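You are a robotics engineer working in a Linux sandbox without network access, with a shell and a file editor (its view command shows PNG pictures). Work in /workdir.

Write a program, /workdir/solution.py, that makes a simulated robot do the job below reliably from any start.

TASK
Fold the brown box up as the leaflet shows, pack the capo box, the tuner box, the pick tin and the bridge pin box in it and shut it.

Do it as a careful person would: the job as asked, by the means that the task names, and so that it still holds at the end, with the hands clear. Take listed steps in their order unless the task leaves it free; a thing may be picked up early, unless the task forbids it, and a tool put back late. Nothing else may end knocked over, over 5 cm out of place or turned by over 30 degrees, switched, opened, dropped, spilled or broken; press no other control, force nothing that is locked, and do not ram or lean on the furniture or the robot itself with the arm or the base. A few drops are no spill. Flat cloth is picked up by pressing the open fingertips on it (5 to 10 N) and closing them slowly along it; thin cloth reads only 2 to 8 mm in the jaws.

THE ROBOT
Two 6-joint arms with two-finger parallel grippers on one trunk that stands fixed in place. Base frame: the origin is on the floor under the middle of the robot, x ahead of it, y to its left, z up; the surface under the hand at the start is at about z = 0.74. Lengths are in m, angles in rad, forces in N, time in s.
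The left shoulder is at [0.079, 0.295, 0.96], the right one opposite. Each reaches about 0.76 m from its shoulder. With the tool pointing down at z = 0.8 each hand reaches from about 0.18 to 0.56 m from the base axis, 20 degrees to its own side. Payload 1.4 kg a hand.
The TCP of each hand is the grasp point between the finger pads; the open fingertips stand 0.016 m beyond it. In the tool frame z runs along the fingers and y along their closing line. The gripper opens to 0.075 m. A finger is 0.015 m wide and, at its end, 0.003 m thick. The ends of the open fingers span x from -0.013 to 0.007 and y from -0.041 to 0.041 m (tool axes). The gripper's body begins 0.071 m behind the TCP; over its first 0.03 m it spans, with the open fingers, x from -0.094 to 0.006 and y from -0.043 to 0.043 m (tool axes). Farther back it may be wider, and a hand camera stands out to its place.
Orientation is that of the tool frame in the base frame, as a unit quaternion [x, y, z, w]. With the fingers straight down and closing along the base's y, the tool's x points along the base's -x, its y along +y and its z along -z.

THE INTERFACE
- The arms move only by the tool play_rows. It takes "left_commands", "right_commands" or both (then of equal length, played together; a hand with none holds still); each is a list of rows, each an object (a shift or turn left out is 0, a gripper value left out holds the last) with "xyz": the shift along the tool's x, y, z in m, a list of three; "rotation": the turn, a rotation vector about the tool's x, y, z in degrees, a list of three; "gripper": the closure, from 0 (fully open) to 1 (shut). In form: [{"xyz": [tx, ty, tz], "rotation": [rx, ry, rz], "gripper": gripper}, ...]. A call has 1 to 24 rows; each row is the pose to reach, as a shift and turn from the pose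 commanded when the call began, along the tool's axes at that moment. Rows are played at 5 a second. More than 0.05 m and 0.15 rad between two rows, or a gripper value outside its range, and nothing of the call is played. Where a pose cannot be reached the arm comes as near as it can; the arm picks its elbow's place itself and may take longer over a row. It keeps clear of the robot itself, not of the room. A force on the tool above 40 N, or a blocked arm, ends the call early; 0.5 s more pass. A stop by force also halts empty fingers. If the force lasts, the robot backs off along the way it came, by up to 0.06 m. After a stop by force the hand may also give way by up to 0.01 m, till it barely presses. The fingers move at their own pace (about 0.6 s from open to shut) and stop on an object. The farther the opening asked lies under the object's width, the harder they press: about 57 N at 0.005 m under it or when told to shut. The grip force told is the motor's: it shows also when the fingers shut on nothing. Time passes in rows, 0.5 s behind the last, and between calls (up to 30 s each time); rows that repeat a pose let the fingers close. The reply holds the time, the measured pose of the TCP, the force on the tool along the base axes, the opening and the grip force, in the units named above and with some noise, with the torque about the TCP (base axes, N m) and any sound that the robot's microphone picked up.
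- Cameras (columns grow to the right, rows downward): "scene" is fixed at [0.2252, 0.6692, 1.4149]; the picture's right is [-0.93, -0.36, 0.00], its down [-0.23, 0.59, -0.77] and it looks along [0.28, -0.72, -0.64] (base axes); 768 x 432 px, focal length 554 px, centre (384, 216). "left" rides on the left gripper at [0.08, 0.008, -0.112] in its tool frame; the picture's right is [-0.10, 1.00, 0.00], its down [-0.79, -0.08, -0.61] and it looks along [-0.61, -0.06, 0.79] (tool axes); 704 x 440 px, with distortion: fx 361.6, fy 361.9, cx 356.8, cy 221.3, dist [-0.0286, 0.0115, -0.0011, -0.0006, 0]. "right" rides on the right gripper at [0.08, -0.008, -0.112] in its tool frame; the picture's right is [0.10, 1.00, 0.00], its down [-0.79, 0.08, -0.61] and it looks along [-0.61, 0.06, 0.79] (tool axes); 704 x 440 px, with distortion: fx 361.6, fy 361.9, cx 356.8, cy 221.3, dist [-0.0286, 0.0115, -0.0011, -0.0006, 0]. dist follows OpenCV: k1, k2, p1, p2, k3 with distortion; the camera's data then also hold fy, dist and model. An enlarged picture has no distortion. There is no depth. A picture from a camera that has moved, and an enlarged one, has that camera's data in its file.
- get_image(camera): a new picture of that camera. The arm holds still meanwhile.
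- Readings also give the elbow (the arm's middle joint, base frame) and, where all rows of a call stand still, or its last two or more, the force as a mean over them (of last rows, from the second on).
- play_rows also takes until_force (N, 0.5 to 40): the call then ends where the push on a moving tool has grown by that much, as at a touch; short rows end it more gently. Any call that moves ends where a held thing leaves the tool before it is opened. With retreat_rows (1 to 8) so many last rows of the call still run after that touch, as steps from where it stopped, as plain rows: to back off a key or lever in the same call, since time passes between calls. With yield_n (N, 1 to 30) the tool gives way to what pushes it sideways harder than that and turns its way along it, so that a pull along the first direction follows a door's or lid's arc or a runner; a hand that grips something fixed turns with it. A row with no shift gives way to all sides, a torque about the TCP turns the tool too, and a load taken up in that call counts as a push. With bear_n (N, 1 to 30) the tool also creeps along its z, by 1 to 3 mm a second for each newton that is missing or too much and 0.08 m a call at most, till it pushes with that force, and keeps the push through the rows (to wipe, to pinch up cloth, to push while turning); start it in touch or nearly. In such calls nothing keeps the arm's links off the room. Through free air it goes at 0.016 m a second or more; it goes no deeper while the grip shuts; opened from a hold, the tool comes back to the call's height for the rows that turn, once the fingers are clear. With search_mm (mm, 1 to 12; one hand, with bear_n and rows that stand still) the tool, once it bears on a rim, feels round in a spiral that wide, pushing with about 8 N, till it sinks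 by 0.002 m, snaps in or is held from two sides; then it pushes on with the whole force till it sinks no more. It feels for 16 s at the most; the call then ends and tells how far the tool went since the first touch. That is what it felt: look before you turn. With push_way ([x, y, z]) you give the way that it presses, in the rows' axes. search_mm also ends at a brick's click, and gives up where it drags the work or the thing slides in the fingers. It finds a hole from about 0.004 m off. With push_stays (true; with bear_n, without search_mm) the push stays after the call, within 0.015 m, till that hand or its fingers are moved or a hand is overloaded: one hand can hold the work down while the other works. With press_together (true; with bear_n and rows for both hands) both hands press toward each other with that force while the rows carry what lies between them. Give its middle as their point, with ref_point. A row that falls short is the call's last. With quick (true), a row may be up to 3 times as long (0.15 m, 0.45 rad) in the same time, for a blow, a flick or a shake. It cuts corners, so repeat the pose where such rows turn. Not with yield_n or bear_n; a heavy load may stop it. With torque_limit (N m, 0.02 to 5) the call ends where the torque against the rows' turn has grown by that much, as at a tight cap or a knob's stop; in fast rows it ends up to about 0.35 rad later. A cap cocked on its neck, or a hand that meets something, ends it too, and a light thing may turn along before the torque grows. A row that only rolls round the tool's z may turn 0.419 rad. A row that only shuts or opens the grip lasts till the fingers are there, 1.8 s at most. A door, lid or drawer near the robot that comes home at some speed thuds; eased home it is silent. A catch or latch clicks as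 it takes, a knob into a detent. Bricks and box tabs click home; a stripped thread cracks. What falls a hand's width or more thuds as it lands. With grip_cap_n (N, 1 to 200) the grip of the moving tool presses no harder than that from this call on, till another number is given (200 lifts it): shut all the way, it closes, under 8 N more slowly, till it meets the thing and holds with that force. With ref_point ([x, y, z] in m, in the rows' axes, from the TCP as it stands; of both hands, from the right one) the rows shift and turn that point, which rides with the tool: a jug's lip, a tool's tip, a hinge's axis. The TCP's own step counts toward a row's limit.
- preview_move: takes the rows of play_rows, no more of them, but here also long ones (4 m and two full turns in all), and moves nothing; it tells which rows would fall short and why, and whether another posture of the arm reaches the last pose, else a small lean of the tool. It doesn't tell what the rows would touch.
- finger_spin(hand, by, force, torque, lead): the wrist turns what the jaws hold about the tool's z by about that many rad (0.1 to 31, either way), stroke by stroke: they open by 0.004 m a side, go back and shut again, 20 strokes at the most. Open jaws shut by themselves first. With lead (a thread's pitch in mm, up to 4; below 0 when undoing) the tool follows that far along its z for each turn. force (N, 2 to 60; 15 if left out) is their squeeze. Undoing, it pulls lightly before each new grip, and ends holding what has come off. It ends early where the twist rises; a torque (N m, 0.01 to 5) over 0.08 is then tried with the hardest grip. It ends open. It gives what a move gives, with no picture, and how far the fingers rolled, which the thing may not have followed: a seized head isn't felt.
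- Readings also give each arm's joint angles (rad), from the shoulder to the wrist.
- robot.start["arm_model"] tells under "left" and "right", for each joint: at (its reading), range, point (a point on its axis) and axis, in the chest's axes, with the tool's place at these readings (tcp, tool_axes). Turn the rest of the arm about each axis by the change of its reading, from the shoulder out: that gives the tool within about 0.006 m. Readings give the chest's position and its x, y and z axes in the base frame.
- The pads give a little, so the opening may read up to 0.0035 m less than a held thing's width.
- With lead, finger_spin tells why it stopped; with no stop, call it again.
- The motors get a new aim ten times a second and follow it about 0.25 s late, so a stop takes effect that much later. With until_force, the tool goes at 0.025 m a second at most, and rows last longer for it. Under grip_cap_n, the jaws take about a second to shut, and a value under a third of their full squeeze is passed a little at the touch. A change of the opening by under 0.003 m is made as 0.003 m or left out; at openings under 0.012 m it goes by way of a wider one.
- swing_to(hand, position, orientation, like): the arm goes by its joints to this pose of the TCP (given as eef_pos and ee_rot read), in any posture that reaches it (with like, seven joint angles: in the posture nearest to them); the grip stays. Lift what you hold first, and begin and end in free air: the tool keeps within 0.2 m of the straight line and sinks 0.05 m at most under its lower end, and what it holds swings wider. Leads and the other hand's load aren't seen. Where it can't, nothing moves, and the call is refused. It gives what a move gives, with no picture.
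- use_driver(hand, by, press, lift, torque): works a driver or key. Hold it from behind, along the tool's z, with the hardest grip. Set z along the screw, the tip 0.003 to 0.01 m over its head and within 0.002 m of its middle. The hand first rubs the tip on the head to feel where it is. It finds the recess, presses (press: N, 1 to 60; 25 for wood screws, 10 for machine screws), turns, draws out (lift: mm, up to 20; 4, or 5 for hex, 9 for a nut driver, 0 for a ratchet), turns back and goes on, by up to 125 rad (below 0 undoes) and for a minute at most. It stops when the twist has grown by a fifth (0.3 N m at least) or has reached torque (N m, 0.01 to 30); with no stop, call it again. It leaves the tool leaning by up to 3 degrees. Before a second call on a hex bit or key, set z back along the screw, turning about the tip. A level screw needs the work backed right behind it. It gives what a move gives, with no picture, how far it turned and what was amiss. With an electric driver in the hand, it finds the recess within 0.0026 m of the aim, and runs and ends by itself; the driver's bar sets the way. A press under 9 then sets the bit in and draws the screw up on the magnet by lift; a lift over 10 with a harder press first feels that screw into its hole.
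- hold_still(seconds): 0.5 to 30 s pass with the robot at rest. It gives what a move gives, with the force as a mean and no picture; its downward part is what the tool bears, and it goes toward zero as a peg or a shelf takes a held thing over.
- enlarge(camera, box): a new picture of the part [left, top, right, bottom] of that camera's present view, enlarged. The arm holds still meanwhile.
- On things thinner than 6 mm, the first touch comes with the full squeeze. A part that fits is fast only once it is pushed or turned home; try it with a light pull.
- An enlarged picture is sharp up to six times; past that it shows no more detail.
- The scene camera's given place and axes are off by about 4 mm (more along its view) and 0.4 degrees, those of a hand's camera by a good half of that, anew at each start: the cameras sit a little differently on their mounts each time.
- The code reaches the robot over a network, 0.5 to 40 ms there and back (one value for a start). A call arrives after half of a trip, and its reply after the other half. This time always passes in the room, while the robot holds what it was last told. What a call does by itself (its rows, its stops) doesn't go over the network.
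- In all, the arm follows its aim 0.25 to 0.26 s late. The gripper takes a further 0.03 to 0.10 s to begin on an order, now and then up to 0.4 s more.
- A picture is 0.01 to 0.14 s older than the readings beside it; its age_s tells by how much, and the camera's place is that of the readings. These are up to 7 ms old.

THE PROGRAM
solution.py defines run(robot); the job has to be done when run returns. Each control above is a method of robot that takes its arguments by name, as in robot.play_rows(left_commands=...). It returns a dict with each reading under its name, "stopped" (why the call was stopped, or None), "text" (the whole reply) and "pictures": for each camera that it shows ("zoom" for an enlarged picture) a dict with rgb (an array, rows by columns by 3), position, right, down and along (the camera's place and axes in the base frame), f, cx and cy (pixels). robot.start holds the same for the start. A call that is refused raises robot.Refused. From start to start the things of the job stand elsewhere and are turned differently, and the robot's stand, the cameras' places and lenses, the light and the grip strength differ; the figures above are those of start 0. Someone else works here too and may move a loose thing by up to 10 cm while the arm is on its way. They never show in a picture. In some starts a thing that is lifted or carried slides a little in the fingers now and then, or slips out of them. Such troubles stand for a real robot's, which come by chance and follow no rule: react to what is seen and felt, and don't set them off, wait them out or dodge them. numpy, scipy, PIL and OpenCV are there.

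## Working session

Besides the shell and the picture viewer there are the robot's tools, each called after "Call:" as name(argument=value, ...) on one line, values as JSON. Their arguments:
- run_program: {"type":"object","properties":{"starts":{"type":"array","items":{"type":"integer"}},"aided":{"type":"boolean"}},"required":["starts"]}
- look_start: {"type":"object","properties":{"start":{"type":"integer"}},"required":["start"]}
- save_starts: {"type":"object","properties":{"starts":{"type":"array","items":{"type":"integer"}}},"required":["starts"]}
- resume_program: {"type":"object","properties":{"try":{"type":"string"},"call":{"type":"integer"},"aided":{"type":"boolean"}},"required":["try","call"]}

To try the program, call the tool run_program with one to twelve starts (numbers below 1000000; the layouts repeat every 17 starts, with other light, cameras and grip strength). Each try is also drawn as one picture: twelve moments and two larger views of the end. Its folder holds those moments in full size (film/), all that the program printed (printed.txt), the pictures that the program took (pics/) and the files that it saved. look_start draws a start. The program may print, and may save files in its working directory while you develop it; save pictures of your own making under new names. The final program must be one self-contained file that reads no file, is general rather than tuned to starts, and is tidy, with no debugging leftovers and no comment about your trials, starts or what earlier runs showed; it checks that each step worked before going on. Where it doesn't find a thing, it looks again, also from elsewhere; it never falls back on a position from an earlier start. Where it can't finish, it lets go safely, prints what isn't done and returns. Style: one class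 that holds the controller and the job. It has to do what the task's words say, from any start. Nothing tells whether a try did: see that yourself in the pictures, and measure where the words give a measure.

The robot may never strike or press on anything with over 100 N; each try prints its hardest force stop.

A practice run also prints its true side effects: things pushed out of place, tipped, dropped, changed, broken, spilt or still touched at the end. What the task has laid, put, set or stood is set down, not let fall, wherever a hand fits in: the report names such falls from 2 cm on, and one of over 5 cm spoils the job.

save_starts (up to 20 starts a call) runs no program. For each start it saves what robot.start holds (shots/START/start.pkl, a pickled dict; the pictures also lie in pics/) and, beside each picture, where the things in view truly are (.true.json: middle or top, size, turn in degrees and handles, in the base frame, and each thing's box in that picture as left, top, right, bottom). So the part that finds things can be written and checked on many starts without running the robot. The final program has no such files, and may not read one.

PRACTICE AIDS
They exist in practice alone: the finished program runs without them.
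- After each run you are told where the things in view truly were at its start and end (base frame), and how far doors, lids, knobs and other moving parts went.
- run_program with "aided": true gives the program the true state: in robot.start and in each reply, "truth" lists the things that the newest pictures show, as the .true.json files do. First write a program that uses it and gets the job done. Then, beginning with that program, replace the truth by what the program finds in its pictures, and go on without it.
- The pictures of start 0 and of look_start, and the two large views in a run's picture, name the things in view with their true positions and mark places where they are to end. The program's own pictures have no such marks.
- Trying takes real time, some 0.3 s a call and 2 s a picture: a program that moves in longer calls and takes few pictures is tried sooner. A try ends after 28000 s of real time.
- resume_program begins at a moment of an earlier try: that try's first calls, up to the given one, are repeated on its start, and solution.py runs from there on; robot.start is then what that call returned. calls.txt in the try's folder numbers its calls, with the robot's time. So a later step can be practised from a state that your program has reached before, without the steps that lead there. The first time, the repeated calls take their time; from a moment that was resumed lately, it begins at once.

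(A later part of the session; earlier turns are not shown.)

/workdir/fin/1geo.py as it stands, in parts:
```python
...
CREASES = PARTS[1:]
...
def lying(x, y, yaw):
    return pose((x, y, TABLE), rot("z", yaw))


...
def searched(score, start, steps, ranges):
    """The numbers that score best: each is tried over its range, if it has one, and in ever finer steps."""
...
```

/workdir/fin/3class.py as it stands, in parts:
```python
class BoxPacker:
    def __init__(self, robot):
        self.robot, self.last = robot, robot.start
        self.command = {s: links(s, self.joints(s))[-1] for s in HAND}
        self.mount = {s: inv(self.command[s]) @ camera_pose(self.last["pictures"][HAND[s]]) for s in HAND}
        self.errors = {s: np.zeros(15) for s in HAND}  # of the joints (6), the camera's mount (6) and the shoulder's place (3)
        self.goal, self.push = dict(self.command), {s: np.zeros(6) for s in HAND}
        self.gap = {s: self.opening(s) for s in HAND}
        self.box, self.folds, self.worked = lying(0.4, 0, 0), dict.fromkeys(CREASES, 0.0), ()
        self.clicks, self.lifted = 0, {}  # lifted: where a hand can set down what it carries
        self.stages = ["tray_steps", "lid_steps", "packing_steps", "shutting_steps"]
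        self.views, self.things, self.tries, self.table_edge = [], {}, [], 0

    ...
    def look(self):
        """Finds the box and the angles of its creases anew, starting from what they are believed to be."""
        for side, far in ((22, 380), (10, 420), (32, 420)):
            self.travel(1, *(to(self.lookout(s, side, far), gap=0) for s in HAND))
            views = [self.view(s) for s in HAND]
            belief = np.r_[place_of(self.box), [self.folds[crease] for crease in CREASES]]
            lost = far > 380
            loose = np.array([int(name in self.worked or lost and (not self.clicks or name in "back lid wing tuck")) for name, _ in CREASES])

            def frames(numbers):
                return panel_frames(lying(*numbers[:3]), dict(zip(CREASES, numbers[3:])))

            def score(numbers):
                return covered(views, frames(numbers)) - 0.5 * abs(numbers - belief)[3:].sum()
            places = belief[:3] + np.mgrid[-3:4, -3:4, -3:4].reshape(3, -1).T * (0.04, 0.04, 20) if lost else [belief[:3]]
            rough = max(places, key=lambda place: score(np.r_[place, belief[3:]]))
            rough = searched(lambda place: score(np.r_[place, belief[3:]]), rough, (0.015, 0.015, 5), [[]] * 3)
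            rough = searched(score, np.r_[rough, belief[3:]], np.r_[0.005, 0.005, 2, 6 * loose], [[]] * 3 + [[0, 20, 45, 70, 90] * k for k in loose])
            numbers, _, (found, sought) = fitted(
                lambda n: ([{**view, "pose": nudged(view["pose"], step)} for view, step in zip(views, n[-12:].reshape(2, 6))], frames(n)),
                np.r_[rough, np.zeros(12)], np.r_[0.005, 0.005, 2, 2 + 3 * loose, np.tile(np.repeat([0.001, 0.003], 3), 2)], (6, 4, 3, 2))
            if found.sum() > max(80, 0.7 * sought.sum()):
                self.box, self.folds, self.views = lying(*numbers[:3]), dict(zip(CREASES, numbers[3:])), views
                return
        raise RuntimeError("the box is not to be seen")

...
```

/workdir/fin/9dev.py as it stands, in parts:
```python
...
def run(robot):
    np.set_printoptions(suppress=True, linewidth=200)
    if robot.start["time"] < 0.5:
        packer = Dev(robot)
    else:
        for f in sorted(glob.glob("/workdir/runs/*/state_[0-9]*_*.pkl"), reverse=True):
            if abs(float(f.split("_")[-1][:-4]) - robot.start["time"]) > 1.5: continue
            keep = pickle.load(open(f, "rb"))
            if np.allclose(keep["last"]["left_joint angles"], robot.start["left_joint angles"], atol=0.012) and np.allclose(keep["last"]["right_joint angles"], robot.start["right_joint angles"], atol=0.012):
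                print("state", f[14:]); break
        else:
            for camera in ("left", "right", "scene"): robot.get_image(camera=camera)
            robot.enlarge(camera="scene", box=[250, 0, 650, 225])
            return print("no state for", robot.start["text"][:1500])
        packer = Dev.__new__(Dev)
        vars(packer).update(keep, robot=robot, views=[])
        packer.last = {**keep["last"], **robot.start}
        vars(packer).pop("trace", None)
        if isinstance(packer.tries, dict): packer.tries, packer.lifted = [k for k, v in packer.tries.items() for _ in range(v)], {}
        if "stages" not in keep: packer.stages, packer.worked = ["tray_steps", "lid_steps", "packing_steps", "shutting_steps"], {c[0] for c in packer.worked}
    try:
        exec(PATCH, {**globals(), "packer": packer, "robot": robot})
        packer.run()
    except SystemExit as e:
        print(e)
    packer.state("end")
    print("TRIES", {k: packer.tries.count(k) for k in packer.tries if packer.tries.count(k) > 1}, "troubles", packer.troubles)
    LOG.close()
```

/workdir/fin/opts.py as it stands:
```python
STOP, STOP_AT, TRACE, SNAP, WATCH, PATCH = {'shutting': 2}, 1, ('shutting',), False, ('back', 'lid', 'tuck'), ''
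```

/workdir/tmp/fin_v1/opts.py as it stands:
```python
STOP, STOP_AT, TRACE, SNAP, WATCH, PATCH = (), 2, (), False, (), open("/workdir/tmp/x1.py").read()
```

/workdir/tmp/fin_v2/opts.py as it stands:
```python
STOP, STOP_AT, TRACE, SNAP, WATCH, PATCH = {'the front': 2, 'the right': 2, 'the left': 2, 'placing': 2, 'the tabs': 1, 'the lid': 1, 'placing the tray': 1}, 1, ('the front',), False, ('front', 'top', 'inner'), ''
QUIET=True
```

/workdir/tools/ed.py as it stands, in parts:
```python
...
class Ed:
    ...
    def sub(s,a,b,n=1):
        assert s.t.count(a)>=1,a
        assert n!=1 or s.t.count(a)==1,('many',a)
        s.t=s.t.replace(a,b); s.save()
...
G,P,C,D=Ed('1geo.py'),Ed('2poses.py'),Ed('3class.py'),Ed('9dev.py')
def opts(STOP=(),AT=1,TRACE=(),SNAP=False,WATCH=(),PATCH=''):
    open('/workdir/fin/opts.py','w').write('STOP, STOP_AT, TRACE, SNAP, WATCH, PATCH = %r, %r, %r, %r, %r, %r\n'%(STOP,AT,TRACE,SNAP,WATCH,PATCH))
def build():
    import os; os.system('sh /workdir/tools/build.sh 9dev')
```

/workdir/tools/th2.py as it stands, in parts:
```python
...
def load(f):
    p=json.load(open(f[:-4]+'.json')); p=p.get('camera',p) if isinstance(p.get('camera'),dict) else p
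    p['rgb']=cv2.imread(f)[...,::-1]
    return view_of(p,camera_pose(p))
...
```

Call:
resume_program(try="110_start25", call=408, aided=true)

```text
start 25: the program ran to its end; ended at 719 s after 32 calls; force stops 0; side effects: none; picture: runs/116_start25/film.png
truly, at the start (base frame, m): brown box middle [0.301, 0.048, 0.741], turned -100.0 degrees; capo box middle [0.296, 0.251, 0.749], turned 150.0 degrees; brown box inside top [0.302, 0.048, 0.743], turned -100.0 degrees; tuner box middle [0.324, -0.208, 0.749], turned -77.0 degrees; pick tin middle [0.354, 0.349, 0.748], turned 167.0 degrees; bridge pin box middle [0.409, -0.165, 0.748], turned 94.0 degrees; brown box left side middle [0.32, 0.156, 0.741], turned to 0.0 degrees (shut 90.0, open 0.0); brown box left back ear middle [0.41, 0.139, 0.741], turned to 0.0 degrees (shut 90.0, open 0.0); brown box right side middle [0.281, -0.059, 0.741], turned to 0.0 degrees (shut 90.0, open 0.0); brown box left front ear middle [0.228, 0.172, 0.741], turned to -0.0 degrees (shut 90.0, open 0.0); brown box right back ear middle [0.371, -0.075, 0.741], turned to 0.0 degrees (shut 90.0, open 0.0); brown box back wall middle [0.391, 0.032, 0.741], turned to -0.0 degrees (shut 90.0, open 0.0); brown box left lid wing middle [0.497, 0.113, 0.741], turned to 0.0 degrees (shut 90.0, open 0.0); brown box right front ear middle [0.189, -0.042, 0.741], turned to -0.0 degrees (shut 90.0, open 0.0); brown box right lid wing middle [0.461, -0.081, 0.741], turned to 0.0 degrees (shut 90.0, open 0.0); brown box front wall middle [0.211, 0.065, 0.741], turned to -0.0 degrees (shut 90.0, open 0.0)
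truly, at the end (base frame, m): brown box middle [0.385, 0.03, 0.741], turned -92.0 degrees; brown box left lid wing middle [0.393, 0.112, 0.769], turned to 88.8 degrees (shut 90.0, open 0.0); brown box left side middle [0.388, 0.116, 0.764], turned to 89.2 degrees (shut 90.0, open 0.0); brown box right lid wing middle [0.387, -0.053, 0.769], turned to 89.1 degrees (shut 90.0, open 0.0); brown box right side middle [0.382, -0.057, 0.764], turned to 89.2 degrees (shut 90.0, open 0.0); brown box left front ear middle [0.321, 0.09, 0.764], turned to 89.6 degrees (shut 90.0, open 0.0); brown box right front ear middle [0.317, -0.026, 0.764], turned to 89.6 degrees (shut 90.0, open 0.0); brown box wall top middle [0.319, 0.032, 0.787], turned to 83.5 degrees (shut 90.0, open 0.0); brown box lid middle [0.392, 0.029, 0.786], turned to 93.1 degrees (shut 90.0, open 0.0); brown box lid flap middle [0.328, 0.032, 0.768], turned to 86.4 degrees (shut 90.0, open 0.0); brown box inner wall middle [0.323, 0.032, 0.765], turned to 95.6 degrees (shut 90.0, open 0.0); brown box front wall middle [0.316, 0.032, 0.764], turned to 89.4 degrees (shut 90.0, open 0.0); brown box back wall middle [0.455, 0.027, 0.764], turned to 87.2 degrees (shut 90.0, open 0.0); power plug middle [0.36, -0.291, 0.746], turned -90.0 degrees; power plug middle [0.36, -0.333, 0.746], turned -90.0 degrees; power lead middle [0.252, -0.312, 0.743]
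truly, parts that move: brown box left side turns from 90 (shut) to 0 (open) degrees: 0 at the start, 0 to 89.2 on the way, 89.2 at the end; brown box left back ear turns from 90 (shut) to 0 (open) degrees: 0 at the start, 0 to 90.6 on the way, 89.5 at the end; brown box right side turns from 90 (shut) to 0 (open) degrees: 0 at the start, 0 to 89.2 on the way, 89.2 at the end; brown box left front ear turns from 90 (shut) to 0 (open) degrees: -0 at the start, -0 to 90.4 on the way, 89.6 at the end; brown box right back ear turns from 90 (shut) to 0 (open) degrees: 0 at the start, 0 to 90.6 on the way, 89.3 at the end; brown box back wall turns from 90 (shut) to 0 (open) degrees: -0 at the start, -0 to 90.6 on the way, 87.2 at the end; brown box left lid wing turns from 90 (shut) to 0 (open) degrees: 0 at the start, 0 to 88.9 on the way, 88.8 at the end; brown box right front ear turns from 90 (shut) to 0 (open) degrees: -0 at the start, -0 to 89.6 on the way, 89.6 at the end
4.9
  shut:1222 c421 t=696 box 387 31 z741 yaw -1 tilt 0 lid=54 back=91 tuck=49
         l tip [-73.   1.  36.] err [ 0.  1. -0.] gap 0.0 | r tip [ 53. -21.  67.] err [-3. -3.  3.] gap 74.9
  shut:1222 c422 t=697 box 386 30 z742 yaw -1 tilt 0 lid=54 back=90 tuck=49
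         l tip [-73.   2.  36.] err [ 0.  2. -0.] gap 0.0 | r tip [ 44. -18.  63.] err [-3. -3.  3.] gap 75.0
  shut:1223 c423 t=700 box 386 30 z741 yaw -1 tilt 0 tuck=49 lid=61 back=86
         l tip [-66.  -1. 122.] err [-3. -1. -0.] gap 0.0 | r tip [ 48. -18.  62.] err [ 1. -4.  2.] gap 74.9
  shut:1227 c429 t=705 box 386 30 z741 yaw -1 tilt 0 tuck=53 lid=65 back=85
         l tip [-65.  -0. 104.] err [-2. -0.  1.] gap 0.0 | r tip [ 48. -18.  62.] err [ 1. -3.  2.] gap 75.0
  shut:1227 c430 t=706 box 386 30 z741 yaw -1 tilt 0 tuck=60 lid=70 back=85
         l tip [-66.  -0.  92.] err [-4. -0. -0.] gap 0.0 | r tip [ 49. -18.  62.] err [ 1. -3.  2.] gap 75.0
  shut:1227 c431 t=707 box 386 30 z741 yaw -1 tilt 0 tuck=78 lid=70 back=84
         l tip [-60.  -0.  86.] err [-3. -0.  0.] gap 0.0 | r tip [ 48. -17.  61.] err [ 1. -2.  1.] gap 75.0
  shut:1227 c432 t=708 box 386 30 z741 yaw -1 tilt 0 tuck=95 lid=69 back=84
         l tip [-53.  -0.  87.] err [ 1. -0.  3.] gap 0.0 | r tip [ 48. -17.  61.] err [ 1. -2.  1.] gap 75.0
  shut:1227 c433 t=709 box 386 30 z741 yaw -1 tilt 0 tuck=102 lid=75 back=85
         l tip [-55.  -1.  70.] err [ 3. -1.  5.] gap 0.0 | r tip [ 44. -15.  58.] err [-0. -2.  1.] gap 75.0
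  shut:1227 c434 t=710 box 386 30 z741 yaw -1 tilt 0 tuck=103 lid=82 back=86
         l tip [-57.  -2.  52.] err [ 4. -2.  6.] gap 0.0 | r tip [ 40. -13.  56.] err [-0. -2.  3.] gap 75.0
  shut:1228 c435 t=712 box 386 30 z741 yaw -1 tilt 0 lid=83 back=86 tuck=92
         l tip [-80.  -3.  87.] err [ 2. -3.  0.] gap 0.0 | r tip [ 41. -12.  54.] err [ 0. -2.  0.] gap 74.9
  shut:1229 c436 t=714 box 385 30 z741 yaw -2 tilt 0 tuck=86 lid=93 back=87
         l tip [-47.   2.  51.] err [-4.  2. -1.] gap 0.0 | r tip [ 40. -12.  71.] err [-0. -1. -3.] gap 74.9
  shut:1230 c437 t=717 box 385 30 z741 yaw -2 tilt 0 lid=93 tuck=86 back=87
         l tip [-41.  -2. 100.] err [ 2. -2. -1.] gap 0.0 | r tip [ 40.  15. 121.] err [-1. -4. -2.] gap 74.9
  look[437] t=719 box 384 37 -1 off -1 7 1 top=64(84) back=90(87) lid=90(93) tuck=88 Lwing=95(89) Rwing=95(89)
The box is folded, packed and shut.
end c440 t=719 box 385 30 z741 yaw -2 tilt 0 lid=93 tuck=86 back=87
TRIES {'drawing the blank out': 3} troubles ()
```

```bash
cd /workdir; python3 - <<'E'
import sys; sys.path.insert(0,'/workdir/tools')
from ed import *
C.sub('''            rough = searched(score, np.r_[rough, belief[3:]], np.r_[0.005, 0.005, 2, 6 * loose], [[]] * 3 + [[0, 20, 45, 70, 90] * k for k in loose])
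''','''            rough = max((searched(score, np.r_[rough, folds], np.r_[0.005, 0.005, 2, 6 * loose], [[]] * 3 + [[0, 20, 45, 70, 90] * k for k in loose])
                         for folds in (belief[3:], np.where(loose, self.seen, belief[3:]))), key=score)
''')
C.sub("self.box, self.folds, self.views = lying(*numbers[:3]), dict(zip(CREASES, numbers[3:])), views","self.box, self.folds, self.seen, self.views = lying(*numbers[:3]), dict(zip(CREASES, numbers[3:])), numbers[3:], views")
C.sub("starting from what they are believed to be.","starting from what they should be and from what they were.")
C.sub("self.box, self.folds, self.worked = lying(0.4, 0, 0), dict.fromkeys(CREASES, 0.0), ()","self.box, self.folds, self.seen, self.worked = lying(0.4, 0, 0), dict.fromkeys(CREASES, 0.0), np.zeros(len(CREASES)), ()")
D.sub('''        if "stages" not in keep:''','''        if "seen" not in keep:
            older = [g for g in glob.glob(f.rsplit("/", 1)[0] + "/state_*") if int(g.split("_")[-2]) < int(f.split("_")[-2])]
            packer.seen = np.array(list((pickle.load(open(max(older, key=lambda g: int(g.split("_")[-2])), "rb")) if older else keep)["folds"].values()))
        if "stages" not in keep:''')
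opts({'shutting':3},1,(),False,('back','lid','tuck'))
build()
E
```

```text
(no output)
```

Call:
resume_program(try="110_start25", call=436, aided=true)

```text
start 25: the program crashed; ended at 755 s after 30 calls; force stops 0; side effects: none; picture: runs/117_start25/film.png
truly, at the start (base frame, m): brown box middle [0.301, 0.048, 0.741], turned -100.0 degrees; capo box middle [0.296, 0.251, 0.749], turned 150.0 degrees; brown box inside top [0.302, 0.048, 0.743], turned -100.0 degrees; tuner box middle [0.324, -0.208, 0.749], turned -77.0 degrees; pick tin middle [0.354, 0.349, 0.748], turned 167.0 degrees; bridge pin box middle [0.409, -0.165, 0.748], turned 94.0 degrees; brown box left side middle [0.32, 0.156, 0.741], turned to 0.0 degrees (shut 90.0, open 0.0); brown box left back ear middle [0.41, 0.139, 0.741], turned to 0.0 degrees (shut 90.0, open 0.0); brown box right side middle [0.281, -0.059, 0.741], turned to 0.0 degrees (shut 90.0, open 0.0); brown box left front ear middle [0.228, 0.172, 0.741], turned to -0.0 degrees (shut 90.0, open 0.0); brown box right back ear middle [0.371, -0.075, 0.741], turned to 0.0 degrees (shut 90.0, open 0.0); brown box back wall middle [0.391, 0.032, 0.741], turned to -0.0 degrees (shut 90.0, open 0.0); brown box left lid wing middle [0.497, 0.113, 0.741], turned to 0.0 degrees (shut 90.0, open 0.0); brown box right front ear middle [0.189, -0.042, 0.741], turned to -0.0 degrees (shut 90.0, open 0.0); brown box right lid wing middle [0.461, -0.081, 0.741], turned to 0.0 degrees (shut 90.0, open 0.0); brown box front wall middle [0.211, 0.065, 0.741], turned to -0.0 degrees (shut 90.0, open 0.0)
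truly, at the end (base frame, m): brown box middle [0.394, 0.027, 0.741], turned -95.0 degrees; brown box left lid wing middle [0.406, 0.109, 0.769], turned to 88.8 degrees (shut 90.0, open 0.0); brown box left side middle [0.402, 0.114, 0.764], turned to 89.2 degrees (shut 90.0, open 0.0); brown box right lid wing middle [0.392, -0.055, 0.769], turned to 89.1 degrees (shut 90.0, open 0.0); brown box right side middle [0.387, -0.059, 0.764], turned to 89.2 degrees (shut 90.0, open 0.0); brown box left front ear middle [0.334, 0.091, 0.764], turned to 89.6 degrees (shut 90.0, open 0.0); brown box right front ear middle [0.324, -0.025, 0.764], turned to 89.6 degrees (shut 90.0, open 0.0); brown box wall top middle [0.329, 0.033, 0.787], turned to 82.9 degrees (shut 90.0, open 0.0); brown box lid middle [0.402, 0.027, 0.786], turned to 93.1 degrees (shut 90.0, open 0.0); brown box lid flap middle [0.337, 0.032, 0.768], turned to 86.4 degrees (shut 90.0, open 0.0); brown box inner wall middle [0.332, 0.032, 0.765], turned to 96.2 degrees (shut 90.0, open 0.0); brown box front wall middle [0.325, 0.033, 0.764], turned to 89.4 degrees (shut 90.0, open 0.0); brown box back wall middle [0.464, 0.021, 0.764], turned to 87.2 degrees (shut 90.0, open 0.0); power plug middle [0.36, -0.291, 0.746], turned -90.0 degrees; power plug middle [0.36, -0.333, 0.746], turned -90.0 degrees; power lead middle [0.252, -0.312, 0.743]
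truly, parts that move: brown box left side turns from 90 (shut) to 0 (open) degrees: 0 at the start, 0 to 89.2 on the way, 89.2 at the end; brown box left back ear turns from 90 (shut) to 0 (open) degrees: 0 at the start, 0 to 90.5 on the way, 89.5 at the end; brown box right side turns from 90 (shut) to 0 (open) degrees: 0 at the start, 0 to 89.2 on the way, 89.2 at the end; brown box left front ear turns from 90 (shut) to 0 (open) degrees: -0 at the start, -0 to 90.3 on the way, 89.6 at the end; brown box right back ear turns from 90 (shut) to 0 (open) degrees: 0 at the start, 0 to 90.5 on the way, 89.4 at the end; brown box back wall turns from 90 (shut) to 0 (open) degrees: -0 at the start, -0 to 90.6 on the way, 87.2 at the end; brown box left lid wing turns from 90 (shut) to 0 (open) degrees: 0 at the start, 0 to 88.9 on the way, 88.8 at the end; brown box right front ear turns from 90 (shut) to 0 (open) degrees: -0 at the start, -0 to 90 on the way, 89.6 at the end
state 110_start25/state_436_715.80.pkl
  look[436] t=719 box 395 35 -3 off -1 6 0 top=61(83) back=49 lid=50 tuck=88(50) Lwing=95(89) Rwing=95(89)
== shutting the lid -1
Traceback (most recent call last):
  File "solution.py", line 1631, in run
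    packer.run()
    ~~~~~~~~~~^^
  File "solution.py", line 1600, in run
    self.work()
    ~~~~~~~~~^^
  File "solution.py", line 1454, in work
    self.look()
    ~~~~~~~~~^^
  File "solution.py", line 1551, in look
    super().look()
    ~~~~~~~~~~~~^^
  File "solution.py", line 908, in look
    for folds in (belief[3:], np.where(loose, self.seen, belief[3:]))), key=score)
                              ~~~~~~~~^^^^^^^^^^^^^^^^^^^^^^^^^^^^^^
ValueError: operands could not be broadcast together with shapes (14,) (26,) (14,)
```

```bash
cd /workdir; python3 - <<'E'
import sys; sys.path.insert(0,'/workdir/tools')
from ed import *
C.sub("self.box, self.folds, self.seen, self.views = lying(*numbers[:3]), dict(zip(CREASES, numbers[3:])), numbers[3:], views","self.box, self.seen, self.views = lying(*numbers[:3]), numbers[3:-12], views\n                self.folds = dict(zip(CREASES, self.seen))")
opts()
open('/workdir/fin/opts.py','a').write('QUIET=True\n')
build()
E
```

```text
(no output)
```

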